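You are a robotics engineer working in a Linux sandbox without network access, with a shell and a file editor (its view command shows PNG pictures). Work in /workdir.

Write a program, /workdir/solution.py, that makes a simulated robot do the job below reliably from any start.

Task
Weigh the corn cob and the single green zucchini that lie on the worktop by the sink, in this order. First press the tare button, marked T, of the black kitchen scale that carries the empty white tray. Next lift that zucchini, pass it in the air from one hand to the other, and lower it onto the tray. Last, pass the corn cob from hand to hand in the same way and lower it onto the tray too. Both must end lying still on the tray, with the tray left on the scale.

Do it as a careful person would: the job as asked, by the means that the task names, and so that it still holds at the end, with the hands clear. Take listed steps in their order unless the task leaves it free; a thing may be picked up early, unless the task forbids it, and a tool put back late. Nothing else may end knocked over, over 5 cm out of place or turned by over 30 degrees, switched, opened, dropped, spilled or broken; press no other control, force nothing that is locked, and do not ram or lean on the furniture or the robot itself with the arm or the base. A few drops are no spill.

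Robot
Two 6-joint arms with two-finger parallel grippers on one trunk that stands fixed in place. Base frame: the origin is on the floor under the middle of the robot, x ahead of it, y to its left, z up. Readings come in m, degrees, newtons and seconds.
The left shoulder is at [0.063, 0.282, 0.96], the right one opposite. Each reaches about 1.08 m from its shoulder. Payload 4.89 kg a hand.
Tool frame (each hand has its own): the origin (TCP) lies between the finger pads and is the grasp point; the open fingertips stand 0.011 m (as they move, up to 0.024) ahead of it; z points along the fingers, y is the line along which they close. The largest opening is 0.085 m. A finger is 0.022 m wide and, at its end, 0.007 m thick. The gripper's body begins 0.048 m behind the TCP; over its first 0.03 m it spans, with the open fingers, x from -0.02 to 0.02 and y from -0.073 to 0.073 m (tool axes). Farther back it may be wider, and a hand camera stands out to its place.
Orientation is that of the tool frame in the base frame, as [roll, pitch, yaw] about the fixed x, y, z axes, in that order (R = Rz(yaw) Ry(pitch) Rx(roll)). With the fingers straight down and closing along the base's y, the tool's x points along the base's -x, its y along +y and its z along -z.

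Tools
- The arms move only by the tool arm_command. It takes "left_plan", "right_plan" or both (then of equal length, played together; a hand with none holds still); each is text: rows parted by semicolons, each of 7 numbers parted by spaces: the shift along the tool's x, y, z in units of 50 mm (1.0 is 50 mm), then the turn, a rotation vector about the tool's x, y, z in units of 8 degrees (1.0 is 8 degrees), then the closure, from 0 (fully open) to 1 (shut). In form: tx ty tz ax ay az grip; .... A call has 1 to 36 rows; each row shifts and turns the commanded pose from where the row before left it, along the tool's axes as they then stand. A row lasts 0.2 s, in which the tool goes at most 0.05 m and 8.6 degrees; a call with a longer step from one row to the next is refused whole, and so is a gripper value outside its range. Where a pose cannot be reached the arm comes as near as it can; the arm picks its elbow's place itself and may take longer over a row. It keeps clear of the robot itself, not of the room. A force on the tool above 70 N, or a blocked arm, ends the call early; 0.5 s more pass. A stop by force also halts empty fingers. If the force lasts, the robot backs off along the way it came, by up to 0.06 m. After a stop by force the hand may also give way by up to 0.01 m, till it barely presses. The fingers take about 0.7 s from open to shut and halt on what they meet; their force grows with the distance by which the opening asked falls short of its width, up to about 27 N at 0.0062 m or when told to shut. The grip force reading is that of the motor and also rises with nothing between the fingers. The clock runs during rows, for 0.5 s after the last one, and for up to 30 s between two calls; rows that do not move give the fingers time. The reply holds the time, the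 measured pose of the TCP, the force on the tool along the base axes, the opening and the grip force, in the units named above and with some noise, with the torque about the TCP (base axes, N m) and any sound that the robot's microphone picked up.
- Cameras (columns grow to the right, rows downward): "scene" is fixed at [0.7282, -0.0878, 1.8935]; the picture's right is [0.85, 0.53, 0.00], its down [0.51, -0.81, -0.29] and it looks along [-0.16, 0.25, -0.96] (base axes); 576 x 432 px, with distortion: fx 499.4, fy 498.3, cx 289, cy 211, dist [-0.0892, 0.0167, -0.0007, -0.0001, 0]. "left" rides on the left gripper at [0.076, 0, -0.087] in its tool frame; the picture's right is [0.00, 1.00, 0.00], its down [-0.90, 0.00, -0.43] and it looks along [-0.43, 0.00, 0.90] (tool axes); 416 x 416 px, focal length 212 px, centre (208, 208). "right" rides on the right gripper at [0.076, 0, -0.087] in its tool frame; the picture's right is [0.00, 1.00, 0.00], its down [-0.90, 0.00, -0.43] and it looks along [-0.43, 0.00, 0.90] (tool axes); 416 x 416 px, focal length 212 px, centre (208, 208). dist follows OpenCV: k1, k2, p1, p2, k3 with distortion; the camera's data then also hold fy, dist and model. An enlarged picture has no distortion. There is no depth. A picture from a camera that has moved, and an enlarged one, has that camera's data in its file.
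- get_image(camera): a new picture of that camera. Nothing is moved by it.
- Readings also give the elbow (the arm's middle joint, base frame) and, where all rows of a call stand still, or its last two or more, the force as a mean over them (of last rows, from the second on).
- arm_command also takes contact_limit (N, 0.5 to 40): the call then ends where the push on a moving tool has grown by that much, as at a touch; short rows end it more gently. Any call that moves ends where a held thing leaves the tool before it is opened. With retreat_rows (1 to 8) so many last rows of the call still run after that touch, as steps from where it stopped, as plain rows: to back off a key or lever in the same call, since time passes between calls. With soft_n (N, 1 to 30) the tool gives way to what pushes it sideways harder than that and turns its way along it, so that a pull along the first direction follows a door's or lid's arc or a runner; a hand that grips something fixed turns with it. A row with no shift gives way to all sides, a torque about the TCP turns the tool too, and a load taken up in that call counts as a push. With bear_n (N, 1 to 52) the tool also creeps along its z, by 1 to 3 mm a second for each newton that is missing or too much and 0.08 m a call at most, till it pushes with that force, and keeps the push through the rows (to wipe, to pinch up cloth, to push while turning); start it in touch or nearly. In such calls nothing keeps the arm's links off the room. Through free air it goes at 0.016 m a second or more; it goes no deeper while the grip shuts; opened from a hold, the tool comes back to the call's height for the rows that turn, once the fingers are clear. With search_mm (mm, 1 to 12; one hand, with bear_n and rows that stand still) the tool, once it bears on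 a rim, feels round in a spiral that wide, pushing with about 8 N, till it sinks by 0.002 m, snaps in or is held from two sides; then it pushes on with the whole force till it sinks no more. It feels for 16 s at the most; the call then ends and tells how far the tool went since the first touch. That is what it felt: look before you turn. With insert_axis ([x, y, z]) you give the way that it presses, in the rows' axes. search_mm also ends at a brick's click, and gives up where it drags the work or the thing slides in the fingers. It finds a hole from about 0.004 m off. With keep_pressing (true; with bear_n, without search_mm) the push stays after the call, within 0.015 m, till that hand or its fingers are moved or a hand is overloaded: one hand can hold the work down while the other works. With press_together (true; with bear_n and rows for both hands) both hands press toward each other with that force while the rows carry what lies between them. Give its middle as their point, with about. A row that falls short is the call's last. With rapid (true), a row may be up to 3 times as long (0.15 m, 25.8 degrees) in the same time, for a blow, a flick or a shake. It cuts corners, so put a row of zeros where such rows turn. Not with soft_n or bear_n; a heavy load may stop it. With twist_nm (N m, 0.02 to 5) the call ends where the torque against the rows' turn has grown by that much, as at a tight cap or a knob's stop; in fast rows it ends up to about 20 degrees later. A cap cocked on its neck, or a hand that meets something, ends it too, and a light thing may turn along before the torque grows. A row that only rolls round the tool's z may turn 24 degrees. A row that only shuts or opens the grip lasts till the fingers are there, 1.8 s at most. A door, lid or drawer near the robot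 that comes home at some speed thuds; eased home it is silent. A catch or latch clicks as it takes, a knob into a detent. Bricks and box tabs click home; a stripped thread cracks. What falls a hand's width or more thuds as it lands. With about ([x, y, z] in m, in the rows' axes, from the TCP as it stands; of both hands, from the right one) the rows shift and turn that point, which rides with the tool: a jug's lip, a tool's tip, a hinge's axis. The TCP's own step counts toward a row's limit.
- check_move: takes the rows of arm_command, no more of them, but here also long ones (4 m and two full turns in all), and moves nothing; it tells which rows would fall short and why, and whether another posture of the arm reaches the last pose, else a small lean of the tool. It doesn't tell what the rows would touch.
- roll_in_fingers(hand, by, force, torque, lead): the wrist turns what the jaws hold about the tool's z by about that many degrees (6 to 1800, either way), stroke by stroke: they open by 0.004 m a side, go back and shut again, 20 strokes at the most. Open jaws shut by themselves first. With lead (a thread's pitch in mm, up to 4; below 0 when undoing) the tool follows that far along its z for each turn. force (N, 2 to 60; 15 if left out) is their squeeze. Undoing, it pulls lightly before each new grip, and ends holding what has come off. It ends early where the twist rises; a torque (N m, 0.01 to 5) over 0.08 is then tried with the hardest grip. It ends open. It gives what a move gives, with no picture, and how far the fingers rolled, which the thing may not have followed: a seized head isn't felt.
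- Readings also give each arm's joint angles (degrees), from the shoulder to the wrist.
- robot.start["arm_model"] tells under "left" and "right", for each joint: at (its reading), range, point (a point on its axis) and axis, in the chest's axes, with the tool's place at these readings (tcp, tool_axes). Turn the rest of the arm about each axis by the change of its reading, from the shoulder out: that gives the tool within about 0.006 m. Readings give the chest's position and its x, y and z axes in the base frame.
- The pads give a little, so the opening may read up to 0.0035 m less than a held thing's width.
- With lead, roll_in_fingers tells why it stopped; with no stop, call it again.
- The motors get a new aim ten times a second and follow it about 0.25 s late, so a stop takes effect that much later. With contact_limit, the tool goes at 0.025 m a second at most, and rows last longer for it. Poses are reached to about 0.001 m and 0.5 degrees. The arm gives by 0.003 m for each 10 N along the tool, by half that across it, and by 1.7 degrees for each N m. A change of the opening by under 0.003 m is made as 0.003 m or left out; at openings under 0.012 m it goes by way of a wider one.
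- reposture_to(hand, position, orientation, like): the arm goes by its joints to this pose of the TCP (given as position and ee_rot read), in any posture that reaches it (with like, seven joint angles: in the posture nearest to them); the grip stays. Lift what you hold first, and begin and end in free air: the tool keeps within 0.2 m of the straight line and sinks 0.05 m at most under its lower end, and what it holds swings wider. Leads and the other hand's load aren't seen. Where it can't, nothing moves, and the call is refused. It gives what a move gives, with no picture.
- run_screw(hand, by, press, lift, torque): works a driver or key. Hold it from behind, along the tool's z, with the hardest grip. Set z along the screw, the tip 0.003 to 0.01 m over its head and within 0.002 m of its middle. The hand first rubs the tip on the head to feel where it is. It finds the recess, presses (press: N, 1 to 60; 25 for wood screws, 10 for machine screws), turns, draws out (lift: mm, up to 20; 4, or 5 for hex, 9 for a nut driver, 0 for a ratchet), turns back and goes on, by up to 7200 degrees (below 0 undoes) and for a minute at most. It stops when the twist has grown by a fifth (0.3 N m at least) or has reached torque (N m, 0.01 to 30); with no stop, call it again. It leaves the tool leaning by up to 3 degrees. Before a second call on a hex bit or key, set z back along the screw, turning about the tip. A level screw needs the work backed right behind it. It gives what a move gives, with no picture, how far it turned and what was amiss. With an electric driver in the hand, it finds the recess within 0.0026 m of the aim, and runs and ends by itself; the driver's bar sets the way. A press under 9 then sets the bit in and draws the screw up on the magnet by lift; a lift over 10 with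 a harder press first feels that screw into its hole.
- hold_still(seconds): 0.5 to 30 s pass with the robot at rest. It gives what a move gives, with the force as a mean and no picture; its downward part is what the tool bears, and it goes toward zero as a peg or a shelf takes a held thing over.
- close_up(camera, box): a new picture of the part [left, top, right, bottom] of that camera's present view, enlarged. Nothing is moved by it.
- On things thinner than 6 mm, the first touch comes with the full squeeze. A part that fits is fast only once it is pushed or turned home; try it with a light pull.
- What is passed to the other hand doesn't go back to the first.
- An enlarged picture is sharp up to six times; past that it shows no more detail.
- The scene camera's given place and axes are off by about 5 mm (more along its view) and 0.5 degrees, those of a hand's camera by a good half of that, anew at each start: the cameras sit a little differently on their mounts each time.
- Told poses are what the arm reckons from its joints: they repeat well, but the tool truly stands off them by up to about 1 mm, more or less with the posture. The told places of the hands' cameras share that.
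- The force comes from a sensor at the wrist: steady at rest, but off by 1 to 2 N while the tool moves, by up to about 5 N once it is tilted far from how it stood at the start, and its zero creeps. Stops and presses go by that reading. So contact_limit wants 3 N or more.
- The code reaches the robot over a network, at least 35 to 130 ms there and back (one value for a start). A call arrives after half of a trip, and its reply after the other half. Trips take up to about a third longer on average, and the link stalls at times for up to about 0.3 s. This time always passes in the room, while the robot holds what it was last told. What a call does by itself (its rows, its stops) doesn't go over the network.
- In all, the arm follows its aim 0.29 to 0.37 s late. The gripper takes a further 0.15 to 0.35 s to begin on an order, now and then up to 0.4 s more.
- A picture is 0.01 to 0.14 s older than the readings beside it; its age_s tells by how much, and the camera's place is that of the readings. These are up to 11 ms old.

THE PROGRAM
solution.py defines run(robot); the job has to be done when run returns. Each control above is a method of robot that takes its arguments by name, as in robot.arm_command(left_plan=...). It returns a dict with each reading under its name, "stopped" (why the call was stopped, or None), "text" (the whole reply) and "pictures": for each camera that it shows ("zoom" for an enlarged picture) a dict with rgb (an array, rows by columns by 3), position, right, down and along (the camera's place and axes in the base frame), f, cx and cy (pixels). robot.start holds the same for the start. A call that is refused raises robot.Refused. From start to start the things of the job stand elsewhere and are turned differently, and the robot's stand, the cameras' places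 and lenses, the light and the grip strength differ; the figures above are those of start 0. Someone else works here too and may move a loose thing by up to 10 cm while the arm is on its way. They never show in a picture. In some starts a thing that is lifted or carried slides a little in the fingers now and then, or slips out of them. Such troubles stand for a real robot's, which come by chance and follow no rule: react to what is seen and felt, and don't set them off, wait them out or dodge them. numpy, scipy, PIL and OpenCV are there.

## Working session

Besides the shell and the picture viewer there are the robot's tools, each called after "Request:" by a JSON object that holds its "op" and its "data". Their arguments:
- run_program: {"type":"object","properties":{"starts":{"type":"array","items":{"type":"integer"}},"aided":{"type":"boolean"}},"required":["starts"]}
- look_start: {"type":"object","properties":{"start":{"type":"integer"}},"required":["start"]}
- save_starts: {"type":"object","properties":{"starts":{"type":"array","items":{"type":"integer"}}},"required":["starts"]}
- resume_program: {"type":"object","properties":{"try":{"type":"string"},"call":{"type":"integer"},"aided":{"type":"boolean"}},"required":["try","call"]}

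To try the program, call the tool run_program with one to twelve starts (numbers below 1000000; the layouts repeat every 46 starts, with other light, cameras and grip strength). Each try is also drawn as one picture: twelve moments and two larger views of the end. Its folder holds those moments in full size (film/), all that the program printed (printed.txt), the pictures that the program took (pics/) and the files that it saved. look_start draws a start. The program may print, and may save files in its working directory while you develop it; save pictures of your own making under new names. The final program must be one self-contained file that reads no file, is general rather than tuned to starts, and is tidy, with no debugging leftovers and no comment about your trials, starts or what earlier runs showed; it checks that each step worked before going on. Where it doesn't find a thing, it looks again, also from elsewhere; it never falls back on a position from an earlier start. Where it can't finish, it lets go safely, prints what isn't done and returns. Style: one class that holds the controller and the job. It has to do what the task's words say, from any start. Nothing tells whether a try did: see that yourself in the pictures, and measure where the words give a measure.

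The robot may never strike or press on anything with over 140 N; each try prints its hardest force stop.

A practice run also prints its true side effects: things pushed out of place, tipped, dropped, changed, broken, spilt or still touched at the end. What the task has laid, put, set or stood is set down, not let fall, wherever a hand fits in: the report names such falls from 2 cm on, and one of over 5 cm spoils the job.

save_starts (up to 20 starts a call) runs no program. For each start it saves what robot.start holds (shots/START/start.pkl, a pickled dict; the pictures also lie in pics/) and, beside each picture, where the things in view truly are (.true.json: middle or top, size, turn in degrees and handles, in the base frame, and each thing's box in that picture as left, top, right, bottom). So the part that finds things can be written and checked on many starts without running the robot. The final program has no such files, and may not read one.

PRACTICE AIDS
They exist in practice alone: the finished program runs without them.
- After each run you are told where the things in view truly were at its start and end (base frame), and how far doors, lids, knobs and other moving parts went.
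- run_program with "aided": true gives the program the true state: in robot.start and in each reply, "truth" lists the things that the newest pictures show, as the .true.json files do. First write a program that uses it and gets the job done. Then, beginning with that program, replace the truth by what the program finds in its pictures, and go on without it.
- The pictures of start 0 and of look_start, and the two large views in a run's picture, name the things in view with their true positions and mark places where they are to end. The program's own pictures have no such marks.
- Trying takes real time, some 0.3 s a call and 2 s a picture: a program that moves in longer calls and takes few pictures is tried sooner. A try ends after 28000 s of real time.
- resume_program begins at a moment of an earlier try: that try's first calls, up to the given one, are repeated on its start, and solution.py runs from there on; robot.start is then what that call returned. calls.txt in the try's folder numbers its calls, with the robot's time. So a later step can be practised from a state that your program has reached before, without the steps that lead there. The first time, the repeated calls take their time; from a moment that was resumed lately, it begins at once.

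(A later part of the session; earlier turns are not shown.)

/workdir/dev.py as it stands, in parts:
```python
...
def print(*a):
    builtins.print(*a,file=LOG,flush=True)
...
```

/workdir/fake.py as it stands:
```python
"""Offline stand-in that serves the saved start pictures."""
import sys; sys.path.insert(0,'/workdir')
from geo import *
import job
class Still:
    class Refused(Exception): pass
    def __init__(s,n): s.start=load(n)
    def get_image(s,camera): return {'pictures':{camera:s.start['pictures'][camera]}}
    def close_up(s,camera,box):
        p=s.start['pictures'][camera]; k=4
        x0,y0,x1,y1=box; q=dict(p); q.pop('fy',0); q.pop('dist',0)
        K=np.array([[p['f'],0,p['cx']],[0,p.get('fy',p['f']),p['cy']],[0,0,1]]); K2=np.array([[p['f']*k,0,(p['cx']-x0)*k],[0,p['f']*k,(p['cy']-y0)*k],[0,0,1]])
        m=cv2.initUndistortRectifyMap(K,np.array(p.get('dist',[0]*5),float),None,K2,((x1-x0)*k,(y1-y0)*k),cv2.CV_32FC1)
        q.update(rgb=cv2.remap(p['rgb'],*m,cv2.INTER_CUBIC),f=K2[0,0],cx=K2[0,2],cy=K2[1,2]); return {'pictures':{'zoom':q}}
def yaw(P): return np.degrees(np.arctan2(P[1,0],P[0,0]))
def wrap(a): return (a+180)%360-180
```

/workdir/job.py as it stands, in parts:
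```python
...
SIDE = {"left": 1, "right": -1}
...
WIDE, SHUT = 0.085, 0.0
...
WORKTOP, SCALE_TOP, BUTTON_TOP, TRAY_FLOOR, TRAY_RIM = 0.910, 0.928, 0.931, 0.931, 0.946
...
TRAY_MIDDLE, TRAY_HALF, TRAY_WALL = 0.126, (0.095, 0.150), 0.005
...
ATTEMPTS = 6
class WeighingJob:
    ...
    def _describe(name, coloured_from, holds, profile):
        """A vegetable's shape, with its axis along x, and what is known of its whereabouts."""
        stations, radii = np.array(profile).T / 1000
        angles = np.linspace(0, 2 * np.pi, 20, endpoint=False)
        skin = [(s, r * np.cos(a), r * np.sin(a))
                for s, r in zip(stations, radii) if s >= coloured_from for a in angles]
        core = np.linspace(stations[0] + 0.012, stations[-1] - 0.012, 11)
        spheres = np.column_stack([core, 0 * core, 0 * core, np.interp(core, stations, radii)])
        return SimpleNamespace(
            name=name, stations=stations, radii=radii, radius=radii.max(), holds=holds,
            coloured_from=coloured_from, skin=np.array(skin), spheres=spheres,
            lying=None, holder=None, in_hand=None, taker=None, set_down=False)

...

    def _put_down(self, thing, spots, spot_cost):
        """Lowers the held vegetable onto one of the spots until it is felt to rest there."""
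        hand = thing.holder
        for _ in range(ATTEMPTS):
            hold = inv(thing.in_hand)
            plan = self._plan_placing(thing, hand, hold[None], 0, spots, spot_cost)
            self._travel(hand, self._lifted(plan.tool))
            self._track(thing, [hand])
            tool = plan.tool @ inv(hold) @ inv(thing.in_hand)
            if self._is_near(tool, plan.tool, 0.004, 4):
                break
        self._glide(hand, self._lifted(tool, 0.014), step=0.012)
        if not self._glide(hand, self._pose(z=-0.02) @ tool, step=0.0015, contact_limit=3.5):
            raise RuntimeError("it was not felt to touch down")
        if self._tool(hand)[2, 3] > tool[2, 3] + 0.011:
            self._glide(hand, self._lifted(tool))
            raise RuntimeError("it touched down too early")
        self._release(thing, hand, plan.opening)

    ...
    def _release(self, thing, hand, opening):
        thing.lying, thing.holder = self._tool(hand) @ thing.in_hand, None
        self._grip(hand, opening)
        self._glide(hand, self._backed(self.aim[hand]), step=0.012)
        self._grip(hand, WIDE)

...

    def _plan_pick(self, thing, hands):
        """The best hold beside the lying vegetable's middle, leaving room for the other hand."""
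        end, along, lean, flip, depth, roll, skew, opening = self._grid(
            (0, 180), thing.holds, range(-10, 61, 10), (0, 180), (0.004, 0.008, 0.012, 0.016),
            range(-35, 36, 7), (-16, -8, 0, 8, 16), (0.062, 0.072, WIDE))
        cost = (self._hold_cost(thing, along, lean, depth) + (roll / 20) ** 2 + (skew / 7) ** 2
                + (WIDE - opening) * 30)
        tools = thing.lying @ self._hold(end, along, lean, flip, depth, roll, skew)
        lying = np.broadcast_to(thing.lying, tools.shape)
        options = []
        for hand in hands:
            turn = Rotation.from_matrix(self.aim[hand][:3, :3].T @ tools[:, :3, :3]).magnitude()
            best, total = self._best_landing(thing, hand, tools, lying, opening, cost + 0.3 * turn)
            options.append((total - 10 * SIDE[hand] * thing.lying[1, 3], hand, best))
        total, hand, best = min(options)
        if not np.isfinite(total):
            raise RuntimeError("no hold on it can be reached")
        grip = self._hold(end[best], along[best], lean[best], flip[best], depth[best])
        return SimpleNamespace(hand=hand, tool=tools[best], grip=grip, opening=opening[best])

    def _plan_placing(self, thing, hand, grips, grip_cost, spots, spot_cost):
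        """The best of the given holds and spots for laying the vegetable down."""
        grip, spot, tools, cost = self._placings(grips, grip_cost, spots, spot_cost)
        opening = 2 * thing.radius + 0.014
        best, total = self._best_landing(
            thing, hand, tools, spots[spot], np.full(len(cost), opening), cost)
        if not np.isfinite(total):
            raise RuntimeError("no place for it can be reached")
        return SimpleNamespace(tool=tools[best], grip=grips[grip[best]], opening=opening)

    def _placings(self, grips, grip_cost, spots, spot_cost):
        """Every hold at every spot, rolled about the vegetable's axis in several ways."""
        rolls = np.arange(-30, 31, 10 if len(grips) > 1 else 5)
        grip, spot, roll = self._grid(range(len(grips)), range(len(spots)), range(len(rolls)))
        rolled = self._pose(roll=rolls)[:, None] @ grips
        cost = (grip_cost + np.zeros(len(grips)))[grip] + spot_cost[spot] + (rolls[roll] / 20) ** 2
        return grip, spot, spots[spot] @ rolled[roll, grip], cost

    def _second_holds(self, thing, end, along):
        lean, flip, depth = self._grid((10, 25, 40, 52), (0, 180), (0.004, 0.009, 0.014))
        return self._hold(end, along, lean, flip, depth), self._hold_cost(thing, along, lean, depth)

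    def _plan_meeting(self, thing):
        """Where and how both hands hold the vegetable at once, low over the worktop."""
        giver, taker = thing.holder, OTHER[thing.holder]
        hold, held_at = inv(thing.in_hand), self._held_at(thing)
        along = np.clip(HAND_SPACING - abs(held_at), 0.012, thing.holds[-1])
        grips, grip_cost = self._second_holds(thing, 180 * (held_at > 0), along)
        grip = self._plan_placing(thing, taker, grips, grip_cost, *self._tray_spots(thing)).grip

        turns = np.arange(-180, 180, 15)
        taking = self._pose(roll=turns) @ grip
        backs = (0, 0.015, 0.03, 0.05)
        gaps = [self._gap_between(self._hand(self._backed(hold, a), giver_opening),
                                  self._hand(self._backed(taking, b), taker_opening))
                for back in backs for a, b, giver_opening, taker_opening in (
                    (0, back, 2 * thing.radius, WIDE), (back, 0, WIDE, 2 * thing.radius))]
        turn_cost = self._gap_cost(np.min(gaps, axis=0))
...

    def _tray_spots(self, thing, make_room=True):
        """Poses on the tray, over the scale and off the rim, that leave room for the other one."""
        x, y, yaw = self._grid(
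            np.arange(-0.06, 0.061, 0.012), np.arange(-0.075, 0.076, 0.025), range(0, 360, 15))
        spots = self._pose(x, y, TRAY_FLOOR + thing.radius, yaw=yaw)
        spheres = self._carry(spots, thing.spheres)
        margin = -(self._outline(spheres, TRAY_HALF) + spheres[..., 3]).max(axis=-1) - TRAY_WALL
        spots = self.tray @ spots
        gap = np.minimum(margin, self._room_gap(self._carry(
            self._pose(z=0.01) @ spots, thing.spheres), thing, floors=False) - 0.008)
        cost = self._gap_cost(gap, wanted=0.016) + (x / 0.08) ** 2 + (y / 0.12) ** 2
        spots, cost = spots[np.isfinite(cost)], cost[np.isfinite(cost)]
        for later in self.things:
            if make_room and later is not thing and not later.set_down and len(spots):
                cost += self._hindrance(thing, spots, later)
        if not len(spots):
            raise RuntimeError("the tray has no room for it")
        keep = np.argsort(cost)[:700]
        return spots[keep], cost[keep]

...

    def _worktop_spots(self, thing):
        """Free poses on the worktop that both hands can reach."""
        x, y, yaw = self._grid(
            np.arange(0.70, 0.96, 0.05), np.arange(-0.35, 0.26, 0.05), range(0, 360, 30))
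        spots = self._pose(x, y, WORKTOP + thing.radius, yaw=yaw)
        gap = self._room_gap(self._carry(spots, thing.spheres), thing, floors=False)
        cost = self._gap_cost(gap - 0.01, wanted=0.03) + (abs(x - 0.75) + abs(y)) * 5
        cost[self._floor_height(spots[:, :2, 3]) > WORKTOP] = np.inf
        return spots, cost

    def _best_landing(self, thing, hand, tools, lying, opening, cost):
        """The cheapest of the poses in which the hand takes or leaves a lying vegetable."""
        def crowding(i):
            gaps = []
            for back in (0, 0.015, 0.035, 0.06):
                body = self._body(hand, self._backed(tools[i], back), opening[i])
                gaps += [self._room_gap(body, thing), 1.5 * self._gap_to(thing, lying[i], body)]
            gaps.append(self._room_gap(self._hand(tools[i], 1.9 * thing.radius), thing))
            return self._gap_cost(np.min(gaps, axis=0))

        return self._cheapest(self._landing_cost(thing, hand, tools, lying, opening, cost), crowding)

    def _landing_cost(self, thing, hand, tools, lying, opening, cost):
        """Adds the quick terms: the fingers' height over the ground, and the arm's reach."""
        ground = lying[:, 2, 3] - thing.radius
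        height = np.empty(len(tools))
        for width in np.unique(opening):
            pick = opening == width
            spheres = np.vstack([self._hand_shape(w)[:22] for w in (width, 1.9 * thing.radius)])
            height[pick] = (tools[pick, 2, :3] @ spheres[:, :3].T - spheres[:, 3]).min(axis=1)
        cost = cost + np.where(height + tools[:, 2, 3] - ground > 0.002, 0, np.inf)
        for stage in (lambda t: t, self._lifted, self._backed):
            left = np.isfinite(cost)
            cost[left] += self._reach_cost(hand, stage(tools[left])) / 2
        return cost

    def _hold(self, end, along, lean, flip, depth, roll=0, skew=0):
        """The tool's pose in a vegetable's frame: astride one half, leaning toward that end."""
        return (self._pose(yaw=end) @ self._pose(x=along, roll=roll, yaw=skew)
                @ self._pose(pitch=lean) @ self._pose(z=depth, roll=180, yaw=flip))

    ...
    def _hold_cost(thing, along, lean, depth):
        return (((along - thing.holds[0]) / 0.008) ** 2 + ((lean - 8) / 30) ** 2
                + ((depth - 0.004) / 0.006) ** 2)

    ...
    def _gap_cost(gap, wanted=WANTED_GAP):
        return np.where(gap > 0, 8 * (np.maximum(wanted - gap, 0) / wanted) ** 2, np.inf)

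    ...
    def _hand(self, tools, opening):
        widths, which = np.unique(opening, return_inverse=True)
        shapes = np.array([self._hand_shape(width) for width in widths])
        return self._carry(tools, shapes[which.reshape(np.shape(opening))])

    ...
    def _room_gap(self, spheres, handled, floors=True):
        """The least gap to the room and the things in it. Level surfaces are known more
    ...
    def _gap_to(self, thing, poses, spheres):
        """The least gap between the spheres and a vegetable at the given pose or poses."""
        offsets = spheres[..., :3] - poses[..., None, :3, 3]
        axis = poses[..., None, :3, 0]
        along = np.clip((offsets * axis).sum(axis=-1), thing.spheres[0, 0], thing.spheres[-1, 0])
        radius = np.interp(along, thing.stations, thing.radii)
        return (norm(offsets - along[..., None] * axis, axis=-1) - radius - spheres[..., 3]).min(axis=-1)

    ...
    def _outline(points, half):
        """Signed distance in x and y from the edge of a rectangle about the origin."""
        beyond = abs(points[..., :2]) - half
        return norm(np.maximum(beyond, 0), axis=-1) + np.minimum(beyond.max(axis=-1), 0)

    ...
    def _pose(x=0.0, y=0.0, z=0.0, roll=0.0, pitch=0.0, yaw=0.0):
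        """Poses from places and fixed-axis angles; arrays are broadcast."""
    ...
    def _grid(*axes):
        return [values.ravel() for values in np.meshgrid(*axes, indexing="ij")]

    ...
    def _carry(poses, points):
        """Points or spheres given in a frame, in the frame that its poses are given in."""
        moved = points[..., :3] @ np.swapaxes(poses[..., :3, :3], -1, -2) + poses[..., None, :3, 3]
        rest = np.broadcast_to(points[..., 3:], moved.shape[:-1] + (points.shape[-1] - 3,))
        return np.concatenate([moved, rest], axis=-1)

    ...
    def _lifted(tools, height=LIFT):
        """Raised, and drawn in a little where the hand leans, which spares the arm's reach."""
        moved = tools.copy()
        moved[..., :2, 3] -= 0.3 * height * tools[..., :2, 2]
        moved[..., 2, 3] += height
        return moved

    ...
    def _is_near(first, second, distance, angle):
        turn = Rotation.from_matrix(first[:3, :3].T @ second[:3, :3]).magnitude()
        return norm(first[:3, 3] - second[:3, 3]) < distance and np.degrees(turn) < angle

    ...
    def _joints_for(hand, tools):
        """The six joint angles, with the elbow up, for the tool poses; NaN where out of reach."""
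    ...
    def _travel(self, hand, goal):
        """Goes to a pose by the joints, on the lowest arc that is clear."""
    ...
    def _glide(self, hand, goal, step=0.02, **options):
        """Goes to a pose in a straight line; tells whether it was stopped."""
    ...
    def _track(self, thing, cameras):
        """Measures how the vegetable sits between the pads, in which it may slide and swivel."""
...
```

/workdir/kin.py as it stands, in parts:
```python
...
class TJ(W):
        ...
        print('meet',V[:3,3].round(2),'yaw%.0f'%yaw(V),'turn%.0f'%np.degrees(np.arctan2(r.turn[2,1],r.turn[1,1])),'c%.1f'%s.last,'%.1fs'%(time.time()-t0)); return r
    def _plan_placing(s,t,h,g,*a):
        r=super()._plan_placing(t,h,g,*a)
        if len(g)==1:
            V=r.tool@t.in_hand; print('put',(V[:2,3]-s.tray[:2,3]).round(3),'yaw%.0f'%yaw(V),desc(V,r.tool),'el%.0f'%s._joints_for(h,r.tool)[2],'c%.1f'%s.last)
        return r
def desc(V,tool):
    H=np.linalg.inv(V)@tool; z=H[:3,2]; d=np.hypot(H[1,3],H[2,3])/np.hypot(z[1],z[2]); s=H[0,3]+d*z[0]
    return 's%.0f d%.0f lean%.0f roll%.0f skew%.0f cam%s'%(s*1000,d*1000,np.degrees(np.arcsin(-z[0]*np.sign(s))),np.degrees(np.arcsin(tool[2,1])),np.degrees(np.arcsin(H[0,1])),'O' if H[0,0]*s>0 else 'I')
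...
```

View /workdir/tmp/m.png

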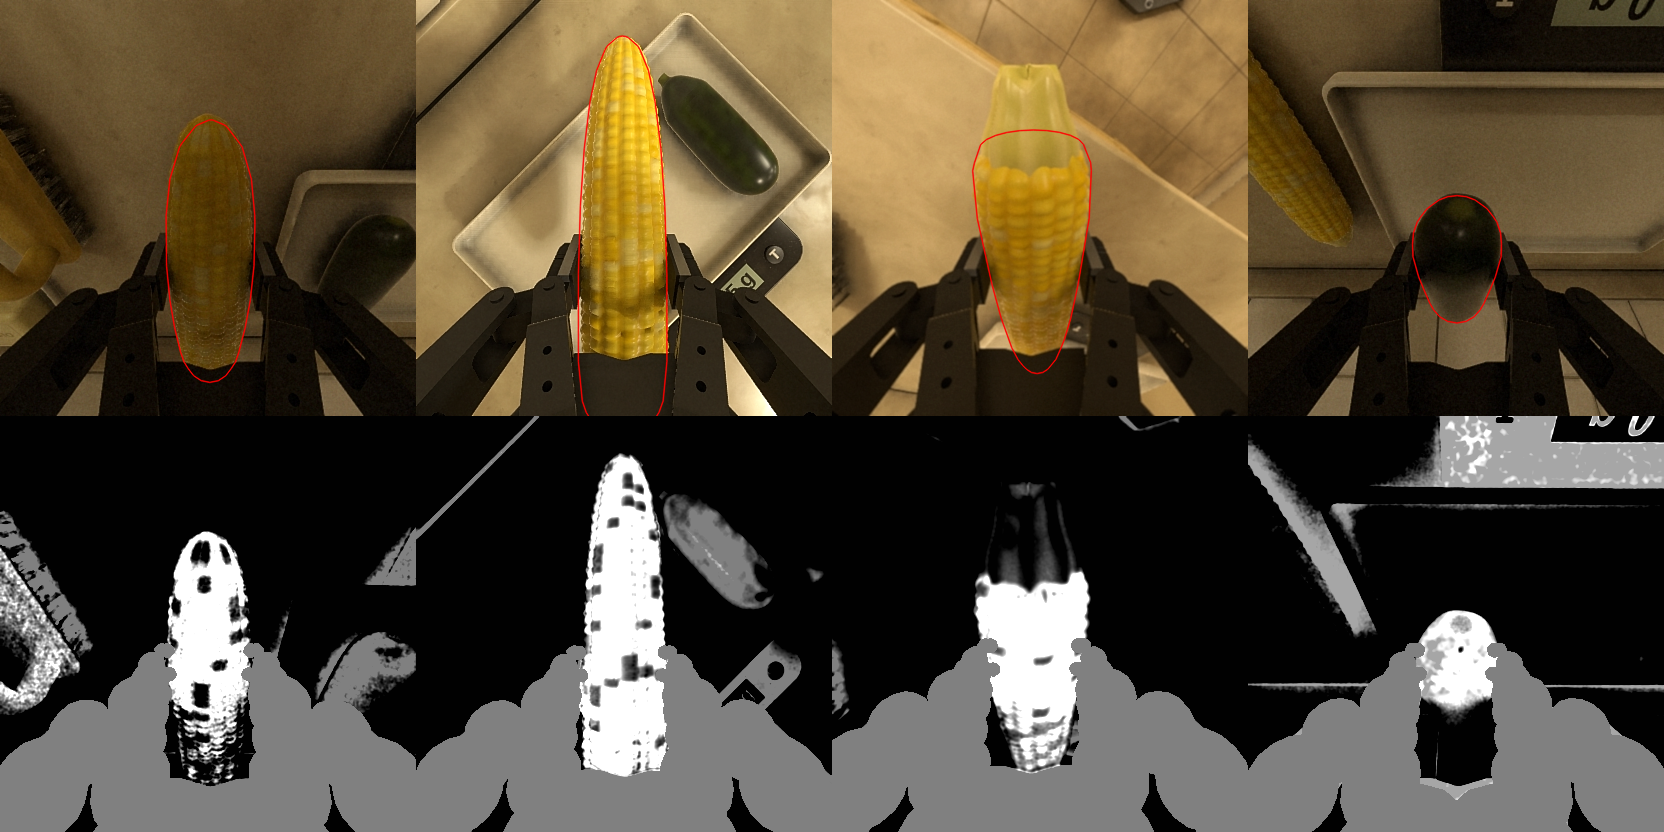

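```bash
cd /workdir && python3 - <<'E'
s=open('job.py').read()
def rep(a,b,n=1):
    global s
    assert s.count(a)==n,(s.count(a),a)
    s=s.replace(a,b)
def cut(a,b,new):
    global s
    i=s.index(a); j=s.index(b,i); s=s[:i]+new+s[j:]

cut("    def _plan_pick(self, thing, hands):","    def _plan_meeting(self",'''    def _plan_pick(self, thing, hands):
        """The best hold beside the lying vegetable's middle, leaving room for the other hand or,
        if it has been passed on already, fit for laying it on the tray."""
        end, along, lean, flip, depth, roll, skew, opening = self._grid(
            (0, 180), thing.holds, range(-10, 61, 10), (0, 180), (0.004, 0.008, 0.012, 0.016),
            range(-35, 36, 7), (-16, -8, 0, 8, 16), (0.062, 0.072, WIDE))
        cost = (self._hold_cost(thing, along, lean, depth) + (roll / 20) ** 2 + (skew / 7) ** 2
                + (WIDE - opening) * 30)
        if thing.taker:
            wanted = self._plan_last_hold(thing, thing.taker, 0, thing.holds[0])
            cost += (((lean - wanted.lean) / 6) ** 2 + ((depth - wanted.depth) / 0.003) ** 2
                     + (flip != wanted.flip) * 8)
        tools = thing.lying @ self._hold(end, along, lean, flip, depth, roll, skew)
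        lying = np.broadcast_to(thing.lying, tools.shape)
        options = []
        for hand in hands:
            turn = Rotation.from_matrix(self.aim[hand][:3, :3].T @ tools[:, :3, :3]).magnitude()
            best, total = self._best_landing(thing, hand, tools, lying, opening, cost + 0.3 * turn)
            options.append((total - 10 * SIDE[hand] * thing.lying[1, 3], hand, best))
        total, hand, best = min(options)
        if not np.isfinite(total):
            raise RuntimeError("no hold on it can be reached")
        grip = self._hold(end[best], along[best], lean[best], flip[best], depth[best])
        return SimpleNamespace(hand=hand, tool=tools[best], grip=grip, opening=opening[best])

    def _plan_placing(self, thing, hand, spots, spot_cost):
        """The tool's pose for laying the held vegetable down. Where the hold leaves no better way,
        the fingers or one end of the vegetable come down first, by a few millimetres."""
        hover, pitch, manner_cost = np.array([
            (0, 0, 0), (0.004, 0, 3), (0.008, 0, 8), (0, -5, 8), (0, 5, 8), (0, -10, 24), (0, 10, 24)]).T
        hover += thing.spheres[-1, 0] * np.sin(np.radians(abs(pitch)))
        manner, spot, roll = self._grid(range(len(hover)), range(len(spots)), range(-35, 36, 5))
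        tools = spots[spot] @ self._pose(z=hover[manner], roll=roll, pitch=pitch[manner])
        tools = tools @ inv(thing.in_hand)
        cost = spot_cost[spot] + manner_cost[manner] + (roll / 20) ** 2
        best, total = self._best_landing(thing, hand, tools, spots[spot], thing.slack_opening, cost)
        if not np.isfinite(total):
            raise RuntimeError("no place for it can be reached")
        return tools[best]

    def _plan_last_hold(self, thing, hand, end, along):
        """The hold in which the second hand can best lay the vegetable on the tray."""
        ways = self._ways_to_tray(thing, end, along, *self._tray_spots(thing))
        best, total = self._best_landing(
            thing, hand, ways.tool, ways.lying, thing.slack_opening, ways.cost)
        if not np.isfinite(total):
            raise RuntimeError("no place on the tray can be reached")
        return SimpleNamespace(**{name: values[best] for name, values in vars(ways).items()})

    def _ways_to_tray(self, thing, end, along, spots, spot_cost):
        """Several holds at each of the spots, rolled about the vegetable's axis in several ways."""
        spot, lean, flip, depth, roll = self._grid(
            range(len(spots)), (10, 25, 40, 52), (0, 180), (0.004, 0.009, 0.014), range(-30, 31, 10))
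        cost = spot_cost[spot] + self._hold_cost(thing, along, lean, depth) + (roll / 20) ** 2
        tool = spots[spot] @ self._hold(end, along, lean, flip, depth, roll)
        return SimpleNamespace(
            spot=spot, lying=spots[spot], tool=tool, lean=lean, flip=flip, depth=depth, cost=cost)

''')
rep('''        grips, grip_cost = self._second_holds(thing, 180 * (held_at > 0), along)
        grip = self._plan_placing(thing, taker, grips, grip_cost, *self._tray_spots(thing)).grip
''','''        end = 180 * (held_at > 0)
        last = self._plan_last_hold(thing, taker, end, along)
        grip = self._hold(end, along, last.lean, last.flip, last.depth)
''')
cut("    def _tray_spots(self, thing, make_room=True):","    def _worktop_spots(self",'''    def _tray_spots(self, thing):
        """The best poses on the tray, with their costs; they leave room for a later vegetable."""
        later = next((other for other in self.things if other is not thing and not other.set_down), None)
        spots, cost = self._fitting_spots(thing, 1 if later else 2)
        if later:
            cost += self._hindrance(thing, spots, later)
        keep = np.argsort(cost)[:600]
        return spots[keep], cost[keep]

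    def _fitting_spots(self, thing, fineness):
        """Poses on the tray's floor that keep off its rim and off what lies there."""
        x, y, yaw = self._grid(
            np.linspace(-0.06, 0.06, 10 * fineness + 1), np.linspace(-0.08, 0.08, 8 * fineness + 1),
            np.arange(0, 360, 15 / fineness))
        spots = self._pose(x, y, TRAY_FLOOR + thing.radius, yaw=yaw)
        spheres = self._carry(spots, thing.spheres)
        margin = -(self._outline(spheres, TRAY_HALF) + spheres[..., 3]).max(axis=-1) - TRAY_WALL
        spots = self.tray @ spots
        gap = np.minimum(margin, self._room_gap(self._carry(
            self._pose(z=0.01) @ spots, thing.spheres), thing, floors=False) - 0.008)
        if gap.max() <= 0:
            raise RuntimeError(f"the tray has no room for the {thing.name}")
        cost = self._gap_cost(gap, wanted=0.016) + (x / 0.08) ** 2 + (y / 0.12) ** 2
        return spots[gap > 0], cost[gap > 0]

    def _hindrance(self, thing, spots, later):
        """For each spot, the cost of the best way to lay the later vegetable down beside it."""
        on_the_right = later.lying is None or later.lying[1, 3] < self.tray[1, 3]
        ways = self._ways_to_tray(later, 0, later.holds[0], *self._fitting_spots(later, 1))
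        cost = self._landing_cost(later, "left" if on_the_right else "right", ways.tool, ways.lying,
                                  later.slack_opening, ways.cost)
        order = np.argsort(cost)
        best = order[np.unique(ways.spot[order], return_index=True)[1]]
        least = np.full(len(spots), 30.0)
        for i in best[np.isfinite(cost[best])]:
            spheres = np.vstack([self._hand(ways.tool[i], later.slack_opening),
                                 self._carry(ways.lying[i], later.spheres + (0, 0, 0, 0.012))])
            hopeful = least > cost[i]
            gap = self._gap_to(thing, spots[hopeful], spheres)
            least[hopeful] = np.minimum(least[hopeful], cost[i] + self._gap_cost(gap, wanted=0.02))
        return least

''')
rep('''        """The cheapest of the poses in which the hand takes or leaves a lying vegetable."""
''','''        """The cheapest of the poses in which the hand takes or leaves a lying vegetable."""
        opening = np.broadcast_to(opening, cost.shape)

''')
rep('''        height = np.empty(len(tools))
        for width in np.unique(opening):
            pick = opening == width''','''        height = np.empty(len(tools))
        for width in np.unique(opening):
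            pick = np.broadcast_to(opening == width, cost.shape)''')
rep('''            coloured_from=coloured_from, skin=np.array(skin), spheres=spheres,
''','''            slack_opening=2 * radii.max() + 0.014, coloured_from=coloured_from,
            skin=np.array(skin), spheres=spheres,
''')
cut("    def _put_down(self, thing, spots, spot_cost):","        self._glide(hand, self._lifted(tool, 0.014)",'''    def _put_down(self, thing, spots, spot_cost):
        """Lowers the held vegetable onto one of the spots until it is felt to rest there."""
        hand = thing.holder
        for _ in range(ATTEMPTS):
            planned = self._plan_placing(thing, hand, spots, spot_cost)
            lying = planned @ thing.in_hand
            self._travel(hand, self._lifted(planned))
            self._track(thing, [hand])
            tool = lying @ inv(thing.in_hand)
            if self._is_near(tool, planned, 0.004, 4):
                break
''')
rep('''            raise RuntimeError("it touched down too early")
        self._release(thing, hand, plan.opening)''','''            raise RuntimeError("it touched down too early")
        self._release(thing, hand, thing.slack_opening)''')
open('job.py','w').write(s)

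s=open('kin.py').read()
cut("    def _plan_placing(s,t,h,g,*a):","def desc(V,tool):",'''    def _plan_placing(s,t,h,*a):
        t0=time.time(); r=super()._plan_placing(t,h,*a)
        V=r@t.in_hand; print('put',(V[:3,3]-s.tray[:3,3]).round(3),'yaw%.0f'%yaw(V),desc(V,r),'el%.0f'%s._joints_for(h,r)[2],'c%.1f'%s.last,'%.1fs'%(time.time()-t0))
        return r
''')
open('kin.py','w').write(s)
E
(OMP_NUM_THREADS=1 python3 kin.py 3 5 17 23 27 > tmp/k1.txt 2>&1 &  OMP_NUM_THREADS=1 python3 kin.py 0 1 6 12 13 > tmp/k2.txt 2>&1; wait); cat tmp/k1.txt tmp/k2.txt
```

```text
== 3 T152 cpu7 zmax 1.08 xmin 0.84
  pick l s22 d8 lean-0 roll-7 skew-0 camO op 0.085 el36 c0.2 0.2s
  meet [0.84 0.   1.02] yaw75 turn30 c0.9 0.7s
  put [ 0.    -0.08   0.953] yaw-15 s-22 d9 lean40 roll0 skew0 camO el36 c4.9 0.1s
  pick r s-26 d12 lean0 roll28 skew0 camO op 0.085 el24 c2.2 0.2s
  meet [0.84 0.   1.02] yaw105 turn30 c1.0 0.3s
  put [0.    0.04  0.955] yaw128 s18 d4 lean40 roll0 skew0 camO el23 c1.2 0.0s
  Done: the zucchini and the corn cob lie still on the tared scale's tray.
== 5 T147 cpu7 zmax 1.05 xmin 0.76
  pick l s-30 d16 lean37 roll-21 skew7 camO op 0.085 el10 c2.8 0.2s
  meet [0.84 0.   1.02] yaw-75 turn15 c0.6 0.8s
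  put [ 0.    -0.08   0.953] yaw165 s12 d9 lean40 roll0 skew0 camO el38 c4.8 0.1s
  pick r s-26 d4 lean10 roll0 skew0 camO op 0.085 el83 c0.0 0.2s
  meet [ 0.84 -0.    1.02] yaw105 turn30 c0.6 0.2s
  put [0.    0.04  0.955] yaw128 s18 d4 lean40 roll0 skew0 camI el31 c0.6 0.0s
  Done: the zucchini and the corn cob lie still on the tared scale's tray.
== 17 T143 cpu8 zmax 1.05 xmin 0.73
  pick l s-22 d4 lean-0 roll0 skew0 camO op 0.085 el83 c0.0 0.2s
  meet [0.84 0.   1.02] yaw-120 turn-30 c0.9 1.1s
  put [ 0.036 -0.02   0.953] yaw-105 s22 d4 lean52 roll-0 skew0 camI el32 c1.7 0.1s
  pick r s26 d4 lean-10 roll0 skew0 camI op 0.085 el28 c1.3 0.3s
  meet [0.84 0.   1.02] yaw-0 turn-90 c2.0 0.3s
  put [-0.036  0.01   0.955] yaw-98 s-18 d9 lean10 roll10 skew0 camO el33 c0.8 0.1s
  Done: the zucchini and the corn cob lie still on the tared scale's tray.
== 23 T151 cpu9 zmax 1.06 xmin 0.68
  pick l s-22 d4 lean-0 roll0 skew-0 camI op 0.085 el94 c0.0 0.2s
  meet [0.84 0.   1.02] yaw180 turn-90 c1.1 1.7s
  put [ 0.024 -0.06   0.953] yaw-120 s22 d9 lean40 roll0 skew0 camI el33 c1.1 0.1s
  pick r s26 d4 lean10 roll0 skew-0 camO op 0.085 el70 c0.0 0.3s
  meet [ 0.84 -0.    1.02] yaw-150 turn75 c0.9 0.3s
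  put [-0.03   0.01   0.955] yaw-105 s-18 d4 lean10 roll0 skew0 camO el45 c0.3 0.1s
  Done: the zucchini and the corn cob lie still on the tared scale's tray.
== 27 T140 cpu8 zmax 1.05 xmin 0.84
  pick l s22 d8 lean30 roll0 skew0 camO op 0.085 el32 c0.1 0.1s
  meet [0.84 0.   1.02] yaw105 turn-15 c0.4 1.3s
  put [ 0.036 -0.06   0.953] yaw60 s-20 d9 lean40 roll5 skew-0 camI el36 c2.5 0.1s
  pick r s26 d4 lean10 roll0 skew0 camO op 0.072 el47 c0.1 0.3s
  meet [ 0.84 -0.    1.02] yaw-150 turn75 c0.9 0.4s
  put [-0.036  0.01   0.955] yaw-98 s-18 d9 lean10 roll10 skew0 camO el37 c0.5 0.1s
  Done: the zucchini and the corn cob lie still on the tared scale's tray.
== 0 T136 cpu9 zmax 1.07 xmin 0.64
  pick l s-22 d4 lean0 roll0 skew0 camO op 0.085 el78 c0.0 0.2s
  meet [0.78 0.   1.02] yaw0 turn75 c1.1 1.6s
  put [-0.036 -0.06   0.953] yaw-75 s22 d9 lean10 roll10 skew0 camI el32 c1.9 0.1s
  pick r s-26 d4 lean10 roll0 skew0 camO op 0.085 el97 c0.0 0.2s
  meet [0.78 0.   1.02] yaw-0 turn-75 c1.1 0.4s
  put [0.006 0.03  0.955] yaw120 s18 d4 lean10 roll0 skew0 camI el42 c0.2 0.1s
  Done: the zucchini and the corn cob lie still on the tared scale's tray.
== 1 T142 cpu7 zmax 1.05 xmin 0.84
  pick l s22 d8 lean20 roll0 skew-0 camO op 0.085 el37 c0.0 0.2s
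  meet [0.84 0.   1.02] yaw105 turn-15 c0.5 0.9s
  put [ 0.036 -0.06   0.953] yaw60 s-21 d9 lean40 roll5 skew-0 camI el35 c3.3 0.1s
  pick r s26 d4 lean10 roll0 skew0 camO op 0.072 el48 c0.2 0.4s
  meet [0.84 0.   1.02] yaw-135 turn30 c0.4 0.4s
  put [-0.036  0.01   0.955] yaw-90 s-18 d9 lean25 roll10 skew0 camO el34 c1.3 0.1s
  Done: the zucchini and the corn cob lie still on the tared scale's tray.
== 6 T137 cpu8 zmax 1.05 xmin 0.78
  pick l s-30 d16 lean47 roll-21 skew7 camI op 0.085 el13 c5.3 0.2s
  meet [ 0.84 -0.    1.02] yaw-60 turn30 c0.5 1.4s
  put [-0.036 -0.06   0.953] yaw-75 s12 d9 lean10 roll10 skew0 camI el37 c1.5 0.1s
  pick r s26 d4 lean40 roll0 skew0 camO op 0.085 el30 c0.2 0.2s
  meet [0.78 0.   1.02] yaw-105 turn0 c0.7 0.4s
  put [0.018 0.02  0.955] yaw-67 s-18 d4 lean25 roll0 skew0 camO el48 c0.2 0.1s
  Done: the zucchini and the corn cob lie still on the tared scale's tray.
== 12 T161 cpu8 zmax 1.10 xmin 0.74
  pick l s-22 d4 lean0 roll0 skew-0 camI op 0.085 el72 c0.0 0.2s
  meet [0.84 0.   1.02] yaw180 turn-90 c1.0 1.2s
  put [0.036 0.    0.953] yaw-105 s22 d9 lean25 roll5 skew0 camI el39 c1.1 0.1s
  pick r s26 d4 lean0 roll0 skew0 camI op 0.085 el53 c0.0 0.3s
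  meet [0.84 0.   1.02] yaw-0 turn-90 c1.1 0.3s
  put [-0.036  0.01   0.955] yaw-90 s-18 d4 lean25 roll0 skew-0 camI el35 c1.1 0.1s
  Done: the zucchini and the corn cob lie still on the tared scale's tray.
== 13 T138 cpu7 zmax 1.05 xmin 0.84
  pick l s22 d8 lean30 roll0 skew-0 camO op 0.085 el31 c0.3 0.2s
  meet [ 0.84 -0.    1.02] yaw150 turn-30 c0.5 1.0s
  put [-0.036 -0.04   0.953] yaw105 s-20 d9 lean10 roll-5 skew0 camO el41 c2.2 0.1s
  pick r s26 d4 lean10 roll0 skew0 camO op 0.085 el46 c0.0 0.2s
  meet [ 0.84 -0.    1.02] yaw-90 turn-15 c0.5 0.4s
  put [0.024 0.02  0.955] yaw-67 s-18 d4 lean40 roll0 skew0 camO el39 c0.3 0.1s
  Done: the zucchini and the corn cob lie still on the tared scale's tray.
```

Request:
{"op": "run_program", "data": {"starts": [12,13,14,15,16,17,18,19,20,21,22,23], "aided": true}}

```text
start 12: the program ran to its end; ended at 196 s after 85 calls; force stops 0; side effects: none; picture: runs/009_start12/film.png
truly, at the start (base frame, m): kitchen scale tare button middle [0.764, -0.099, 0.929], slid to -0.0 (shut 0.0, open 0.002); zucchini middle [0.745, 0.19, 0.933], turned -179.0 degrees; corn tray middle [0.89, -0.044, 0.937], turned -90.0 degrees; corn cob middle [0.822, -0.263, 0.933], turned -12.0 degrees
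truly, at the end (base frame, m): kitchen scale tare button middle [0.764, -0.099, 0.929], slid to -0.0 (shut 0.0, open 0.002); zucchini middle [0.925, -0.047, 0.953], turned -105.0 degrees; corn tray middle [0.89, -0.044, 0.937], turned -90.0 degrees; corn cob middle [0.857, -0.035, 0.955], turned -92.0 degrees
truly, parts that move: kitchen scale tare button slides from 0 (shut) to 2 (open) mm: -0 at the start, -0 to 1.5 on the way, -0 at the end
The scale is tared.
The zucchini has passed from the left hand to the right.
The zucchini lies on the tray.
The corn cob has passed from the right hand to the left.
The corn cob lies on the tray.
Done: the zucchini and the corn cob lie still on the tared scale's tray.

start 13: the program ran to its end; ended at 182 s after 84 calls; force stops 0; side effects: none; picture: runs/009_start13/film.png
truly, at the start (base frame, m): kitchen scale tare button middle [0.778, -0.125, 0.929], slid to -0.0 (shut 0.0, open 0.002); zucchini middle [0.972, 0.225, 0.933], turned -128.0 degrees; corn tray middle [0.904, -0.07, 0.937], turned -90.0 degrees; corn cob middle [0.959, -0.293, 0.933], turned 172.0 degrees; scrubbing brush middle [0.817, -0.429, 0.952], turned -170.0 degrees
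truly, at the end (base frame, m): kitchen scale tare button middle [0.778, -0.125, 0.929], slid to -0.0 (shut 0.0, open 0.002); zucchini middle [0.878, -0.125, 0.954], turned 118.0 degrees; corn tray middle [0.904, -0.07, 0.937], turned -90.0 degrees; corn cob middle [0.903, -0.04, 0.955], turned -52.0 degrees
truly, parts that move: kitchen scale tare button slides from 0 (shut) to 2 (open) mm: -0 at the start, -0 to 1.5 on the way, -0 at the end
The scale is tared.
The zucchini has passed from the left hand to the right.
The zucchini lies on the tray.
The corn cob has passed from the right hand to the left.
The corn cob lies on the tray.
Done: the zucchini and the corn cob lie still on the tared scale's tray.

start 14: the program ran to its end; ended at 181 s after 83 calls; force stops 0; side effects: none; picture: runs/009_start14/film.png
truly, at the start (base frame, m): kitchen scale tare button middle [0.73, -0.125, 0.929], slid to -0.0 (shut 0.0, open 0.002); zucchini middle [0.97, 0.24, 0.933], turned 164.0 degrees; corn tray middle [0.856, -0.07, 0.937], turned -90.0 degrees; corn cob middle [0.771, -0.266, 0.933], turned 175.0 degrees; scrubbing brush middle [0.769, -0.429, 0.952], turned -170.0 degrees; kitchen scale middle [0.816, -0.07, 0.919], turned -90.0 degrees
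truly, at the end (base frame, m): kitchen scale tare button middle [0.73, -0.125, 0.929], slid to -0.0 (shut 0.0, open 0.002); zucchini middle [0.891, -0.089, 0.954], turned 75.0 degrees; corn tray middle [0.856, -0.07, 0.937], turned -90.0 degrees; corn cob middle [0.819, -0.062, 0.955], turned -98.0 degrees
truly, parts that move: kitchen scale tare button slides from 0 (shut) to 2 (open) mm: -0 at the start, -0 to 1.5 on the way, -0 at the end
The scale is tared.
The zucchini has passed from the left hand to the right.
The zucchini lies on the tray.
The corn cob has passed from the right hand to the left.
The corn cob lies on the tray.
Done: the zucchini and the corn cob lie still on the tared scale's tray.

start 15: the program ran to its end; ended at 184 s after 84 calls; force stops 0; side effects: none; picture: runs/009_start15/film.png
truly, at the start (base frame, m): kitchen scale tare button middle [0.764, 0.093, 0.929], slid to -0.0 (shut 0.0, open 0.002); zucchini middle [0.964, 0.398, 0.933], turned -38.0 degrees; corn tray middle [0.89, 0.148, 0.937], turned -90.0 degrees; corn cob middle [0.808, -0.081, 0.933], turned 162.0 degrees; scrubbing brush middle [0.803, -0.211, 0.952], turned -170.0 degrees
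truly, at the end (base frame, m): kitchen scale tare button middle [0.764, 0.093, 0.929], slid to -0.0 (shut 0.0, open 0.002); zucchini middle [0.896, 0.074, 0.954], turned -132.0 degrees; corn tray middle [0.89, 0.148, 0.937], turned -90.0 degrees; corn cob middle [0.878, 0.174, 0.955], turned -120.0 degrees
truly, parts that move: kitchen scale tare button slides from 0 (shut) to 2 (open) mm: -0 at the start, -0 to 1.6 on the way, -0 at the end
The scale is tared.
The zucchini has passed from the left hand to the right.
The zucchini lies on the tray.
The corn cob has passed from the right hand to the left.
The corn cob lies on the tray.
Done: the zucchini and the corn cob lie still on the tared scale's tray.

start 16: the program ran to its end; ended at 191 s after 84 calls; force stops 0; side effects: none; picture: runs/009_start16/film.png
truly, at the start (base frame, m): kitchen scale tare button middle [0.764, -0.113, 0.929], slid to -0.0 (shut 0.0, open 0.002); zucchini middle [0.997, 0.232, 0.933], turned 67.0 degrees; corn tray middle [0.89, -0.058, 0.937], turned -90.0 degrees; corn cob middle [0.923, -0.304, 0.933], turned -11.0 degrees
truly, at the end (base frame, m): kitchen scale tare button middle [0.764, -0.113, 0.929], slid to -0.0 (shut 0.0, open 0.002); zucchini middle [0.927, -0.059, 0.953], turned -105.0 degrees; corn tray middle [0.89, -0.057, 0.937], turned -90.0 degrees; corn cob middle [0.857, -0.043, 0.955], turned 92.0 degrees
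truly, parts that move: kitchen scale tare button slides from 0 (shut) to 2 (open) mm: -0 at the start, -0 to 1.5 on the way, -0 at the end
The scale is tared.
The zucchini has passed from the left hand to the right.
The zucchini lies on the tray.
The corn cob has passed from the right hand to the left.
The corn cob lies on the tray.
Done: the zucchini and the corn cob lie still on the tared scale's tray.

start 17: the program ran to its end; ended at 200 s after 87 calls; force stops 0; side effects: none; picture: runs/009_start17/film.png
truly, at the start (base frame, m): kitchen scale tare button middle [0.806, -0.025, 0.929], slid to -0.0 (shut 0.0, open 0.002); zucchini middle [0.728, 0.224, 0.933], turned 30.0 degrees; corn tray middle [0.932, 0.03, 0.937], turned -90.0 degrees; corn cob middle [0.927, -0.24, 0.933], turned 0.0 degrees
truly, at the end (base frame, m): kitchen scale tare button middle [0.806, -0.025, 0.929], slid to -0.0 (shut 0.0, open 0.002); zucchini middle [0.963, 0.007, 0.954], turned -105.0 degrees; corn tray middle [0.932, 0.03, 0.937], turned -90.0 degrees; corn cob middle [0.898, 0.04, 0.955], turned -98.0 degrees
truly, parts that move: kitchen scale tare button slides from 0 (shut) to 2 (open) mm: -0 at the start, -0 to 1.5 on the way, -0 at the end
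The scale is tared.
The zucchini has passed from the left hand to the right.
The zucchini lies on the tray.
The corn cob has passed from the right hand to the left.
The corn cob lies on the tray.
Done: the zucchini and the corn cob lie still on the tared scale's tray.

start 18: the program ran to its end; ended at 178 s after 83 calls; force stops 0; side effects: none; picture: runs/009_start18/film.png
truly, at the start (base frame, m): kitchen scale tare button middle [0.764, 0.06, 0.929], slid to -0.0 (shut 0.0, open 0.002); zucchini middle [0.646, 0.339, 0.933], turned -28.0 degrees; corn tray middle [0.89, 0.115, 0.937], turned -90.0 degrees; corn cob middle [0.666, -0.106, 0.933], turned -9.0 degrees
truly, at the end (base frame, m): kitchen scale tare button middle [0.764, 0.06, 0.929], slid to -0.0 (shut 0.0, open 0.002); zucchini middle [0.922, 0.096, 0.954], turned -104.0 degrees; corn tray middle [0.89, 0.115, 0.937], turned -90.0 degrees; corn cob middle [0.854, 0.137, 0.955], turned 82.0 degrees
truly, parts that move: kitchen scale tare button slides from 0 (shut) to 2 (open) mm: -0 at the start, -0 to 1.5 on the way, -0 at the end; sink unit cupboard door turns from 0 (shut) to 94 (open) degrees: 0 at the start, 0 to 0 on the way, 0 at the end
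The scale is tared.
The zucchini has passed from the left hand to the right.
The zucchini lies on the tray.
The corn cob has passed from the right hand to the left.
The corn cob lies on the tray.
Done: the zucchini and the corn cob lie still on the tared scale's tray.

start 19: the program ran to its end; ended at 197 s after 85 calls; force stops 0; side effects: none; picture: runs/009_start19/film.png
truly, at the start (base frame, m): kitchen scale tare button middle [0.764, 0.098, 0.929], slid to -0.0 (shut 0.0, open 0.002); zucchini middle [0.847, 0.372, 0.933], turned 180.0 degrees; corn tray middle [0.89, 0.153, 0.937], turned -90.0 degrees; corn cob middle [1.029, -0.104, 0.933], turned 32.0 degrees; kitchen scale middle [0.85, 0.153, 0.919], turned -90.0 degrees
truly, at the end (base frame, m): kitchen scale tare button middle [0.764, 0.098, 0.929], slid to -0.0 (shut 0.0, open 0.002); zucchini middle [0.919, 0.092, 0.955], turned 61.0 degrees; corn tray middle [0.89, 0.153, 0.937], turned -90.0 degrees; corn cob middle [0.88, 0.173, 0.955], turned -119.0 degrees
truly, parts that move: kitchen scale tare button slides from 0 (shut) to 2 (open) mm: -0 at the start, -0 to 1.5 on the way, -0 at the end
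The scale is tared.
The zucchini has passed from the left hand to the right.
The zucchini lies on the tray.
The corn cob has passed from the right hand to the left.
The corn cob lies on the tray.
Done: the zucchini and the corn cob lie still on the tared scale's tray.

start 20: the program ran to its end; ended at 194 s after 85 calls; force stops 0; side effects: none; picture: runs/009_start20/film.png
truly, at the start (base frame, m): kitchen scale tare button middle [0.842, -0.075, 0.929], slid to -0.0 (shut 0.0, open 0.002); zucchini middle [1.001, 0.185, 0.933], turned 14.0 degrees; corn tray middle [0.968, -0.02, 0.937], turned -90.0 degrees; corn cob middle [0.769, -0.207, 0.933], turned 89.0 degrees
truly, at the end (base frame, m): kitchen scale tare button middle [0.842, -0.075, 0.929], slid to -0.0 (shut 0.0, open 0.002); zucchini middle [0.969, -0.093, 0.955], turned 166.0 degrees; corn tray middle [0.968, -0.02, 0.937], turned -90.0 degrees; corn cob middle [0.974, 0.019, 0.955], turned -53.0 degrees
truly, parts that move: kitchen scale tare button slides from 0 (shut) to 2 (open) mm: -0 at the start, -0 to 1.6 on the way, -0 at the end
The scale is tared.
The zucchini has passed from the left hand to the right.
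The zucchini lies on the tray.
The corn cob has passed from the right hand to the left.
The corn cob lies on the tray.
Done: the zucchini and the corn cob lie still on the tared scale's tray.

start 21: the program ran to its end; ended at 174 s after 83 calls; force stops 0; side effects: none; picture: runs/009_start21/film.png
truly, at the start (base frame, m): kitchen scale tare button middle [0.733, -0.075, 0.929], slid to -0.0 (shut 0.0, open 0.002); zucchini middle [0.973, 0.303, 0.933], turned 14.0 degrees; corn tray middle [0.859, -0.02, 0.937], turned -90.0 degrees; corn cob middle [0.857, -0.233, 0.933], turned 8.0 degrees; scrubbing brush middle [0.772, -0.38, 0.952], turned -170.0 degrees
truly, at the end (base frame, m): kitchen scale tare button middle [0.733, -0.075, 0.929], slid to -0.0 (shut 0.0, open 0.002); zucchini middle [0.823, -0.08, 0.952], turned -75.0 degrees; corn tray middle [0.859, -0.02, 0.937], turned -90.0 degrees; corn cob middle [0.868, 0.011, 0.955], turned 120.0 degrees
truly, parts that move: kitchen scale tare button slides from 0 (shut) to 2 (open) mm: -0 at the start, -0 to 1.6 on the way, -0 at the end; sink unit cupboard door turns from 0 (shut) to 94 (open) degrees: 0 at the start, 0 to 0 on the way, 0 at the end
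The scale is tared.
The zucchini has passed from the left hand to the right.
The zucchini lies on the tray.
The corn cob has passed from the right hand to the left.
The corn cob lies on the tray.
Done: the zucchini and the corn cob lie still on the tared scale's tray.

start 22: the program ran to its end; ended at 186 s after 84 calls; force stops 0; side effects: none; picture: runs/009_start22/film.png
truly, at the start (base frame, m): kitchen scale tare button middle [0.764, -0.116, 0.929], slid to -0.0 (shut 0.0, open 0.002); zucchini middle [0.656, 0.235, 0.933], turned -80.0 degrees; corn tray middle [0.89, -0.061, 0.937], turned -90.0 degrees; corn cob middle [0.664, -0.217, 0.933], turned -165.0 degrees; scrubbing brush middle [0.803, -0.421, 0.952], turned -170.0 degrees; sponge middle [0.77, -0.58, 0.926]
truly, at the end (base frame, m): kitchen scale tare button middle [0.764, -0.116, 0.929], slid to -0.0 (shut 0.0, open 0.002); zucchini middle [0.931, -0.106, 0.952], turned 74.0 degrees; corn tray middle [0.89, -0.061, 0.937], turned -90.0 degrees; corn cob middle [0.857, -0.054, 0.955], turned 89.0 degrees
truly, parts that move: kitchen scale tare button slides from 0 (shut) to 2 (open) mm: -0 at the start, -0 to 1.4 on the way, -0 at the end
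The scale is tared.
The zucchini has passed from the left hand to the right.
The zucchini lies on the tray.
The corn cob has passed from the right hand to the left.
The corn cob lies on the tray.
Done: the zucchini and the corn cob lie still on the tared scale's tray.

start 23: the program ran to its end; ended at 195 s after 86 calls; force stops 0; side effects: none; picture: runs/009_start23/film.png
truly, at the start (base frame, m): kitchen scale tare button middle [0.764, 0.158, 0.929], slid to -0.0 (shut 0.0, open 0.002); zucchini middle [0.678, 0.392, 0.933], turned -117.0 degrees; corn tray middle [0.89, 0.213, 0.937], turned -90.0 degrees; corn cob middle [0.782, -0.019, 0.933], turned -156.0 degrees; scrubbing brush middle [0.803, -0.147, 0.952], turned -170.0 degrees
truly, at the end (base frame, m): kitchen scale tare button middle [0.764, 0.158, 0.929], slid to -0.0 (shut 0.0, open 0.002); zucchini middle [0.92, 0.147, 0.953], turned -122.0 degrees; corn tray middle [0.89, 0.213, 0.937], turned -90.0 degrees; corn cob middle [0.878, 0.231, 0.955], turned 67.0 degrees
truly, parts that move: kitchen scale tare button slides from 0 (shut) to 2 (open) mm: -0 at the start, -0 to 1.5 on the way, -0 at the end
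The scale is tared.
The zucchini has passed from the left hand to the right.
The zucchini lies on the tray.
The corn cob has passed from the right hand to the left.
The corn cob lies on the tray.
Done: the zucchini and the corn cob lie still on the tared scale's tray.
```

```bash
cd /workdir && cat > tmp/ev.py <<'E'
"""Lists slides (true - prior) and shoves in run logs."""
import sys,re,glob
for f in sorted(sum((glob.glob(f'runs/{p}*/log.txt') for p in sys.argv[1:]),[])):
    last={}
    for l in open(f):
        m=re.search(r'true-prior \[(.*?)\] (-?\d+)',l)
        if m:
            v=[float(x) for x in m[1].split()]
            if max(abs(v[0]),abs(v[2]))>3 or abs(int(m[2]))>4: print(f.split('/')[1],l.strip())
            last={}
        m=re.search(r'find\[(\d+)\] (\w+) (zucchini|corn cob) \[(.*?)\]',l)
        if m:
            v=[float(x) for x in m[4].split(',')]
            if m[3] in last and max(abs(a-b) for a,b in zip(v,last[m[3]]))>0.004: print(f.split('/')[1],'MOVED from',last[m[3]],l.strip())
            last[m[3]]=v
E
python3 tmp/ev.py 007 008 009
```

```text
008_start2 track[62] ['right', 'left'] gap 0.0474 true-prior [0. 1. 6.] 3 err [-2. -1.  1.] 0 skew 0
008_start3 track[90] ['left'] gap 0.0473 true-prior [-0.  0. -0.] -5 err [-8. -0.  3.] 1 skew 0
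008_start3 track[131] ['left'] gap 0.0473 true-prior [ 0. -0.  4.] 3 err [-5.  0.  4.] -1 skew 0
009_start17 track[74] ['left'] gap 0.0476 true-prior [5. 0. 4.] 0 err [ 1. -0.  6.] 0 skew 0
```

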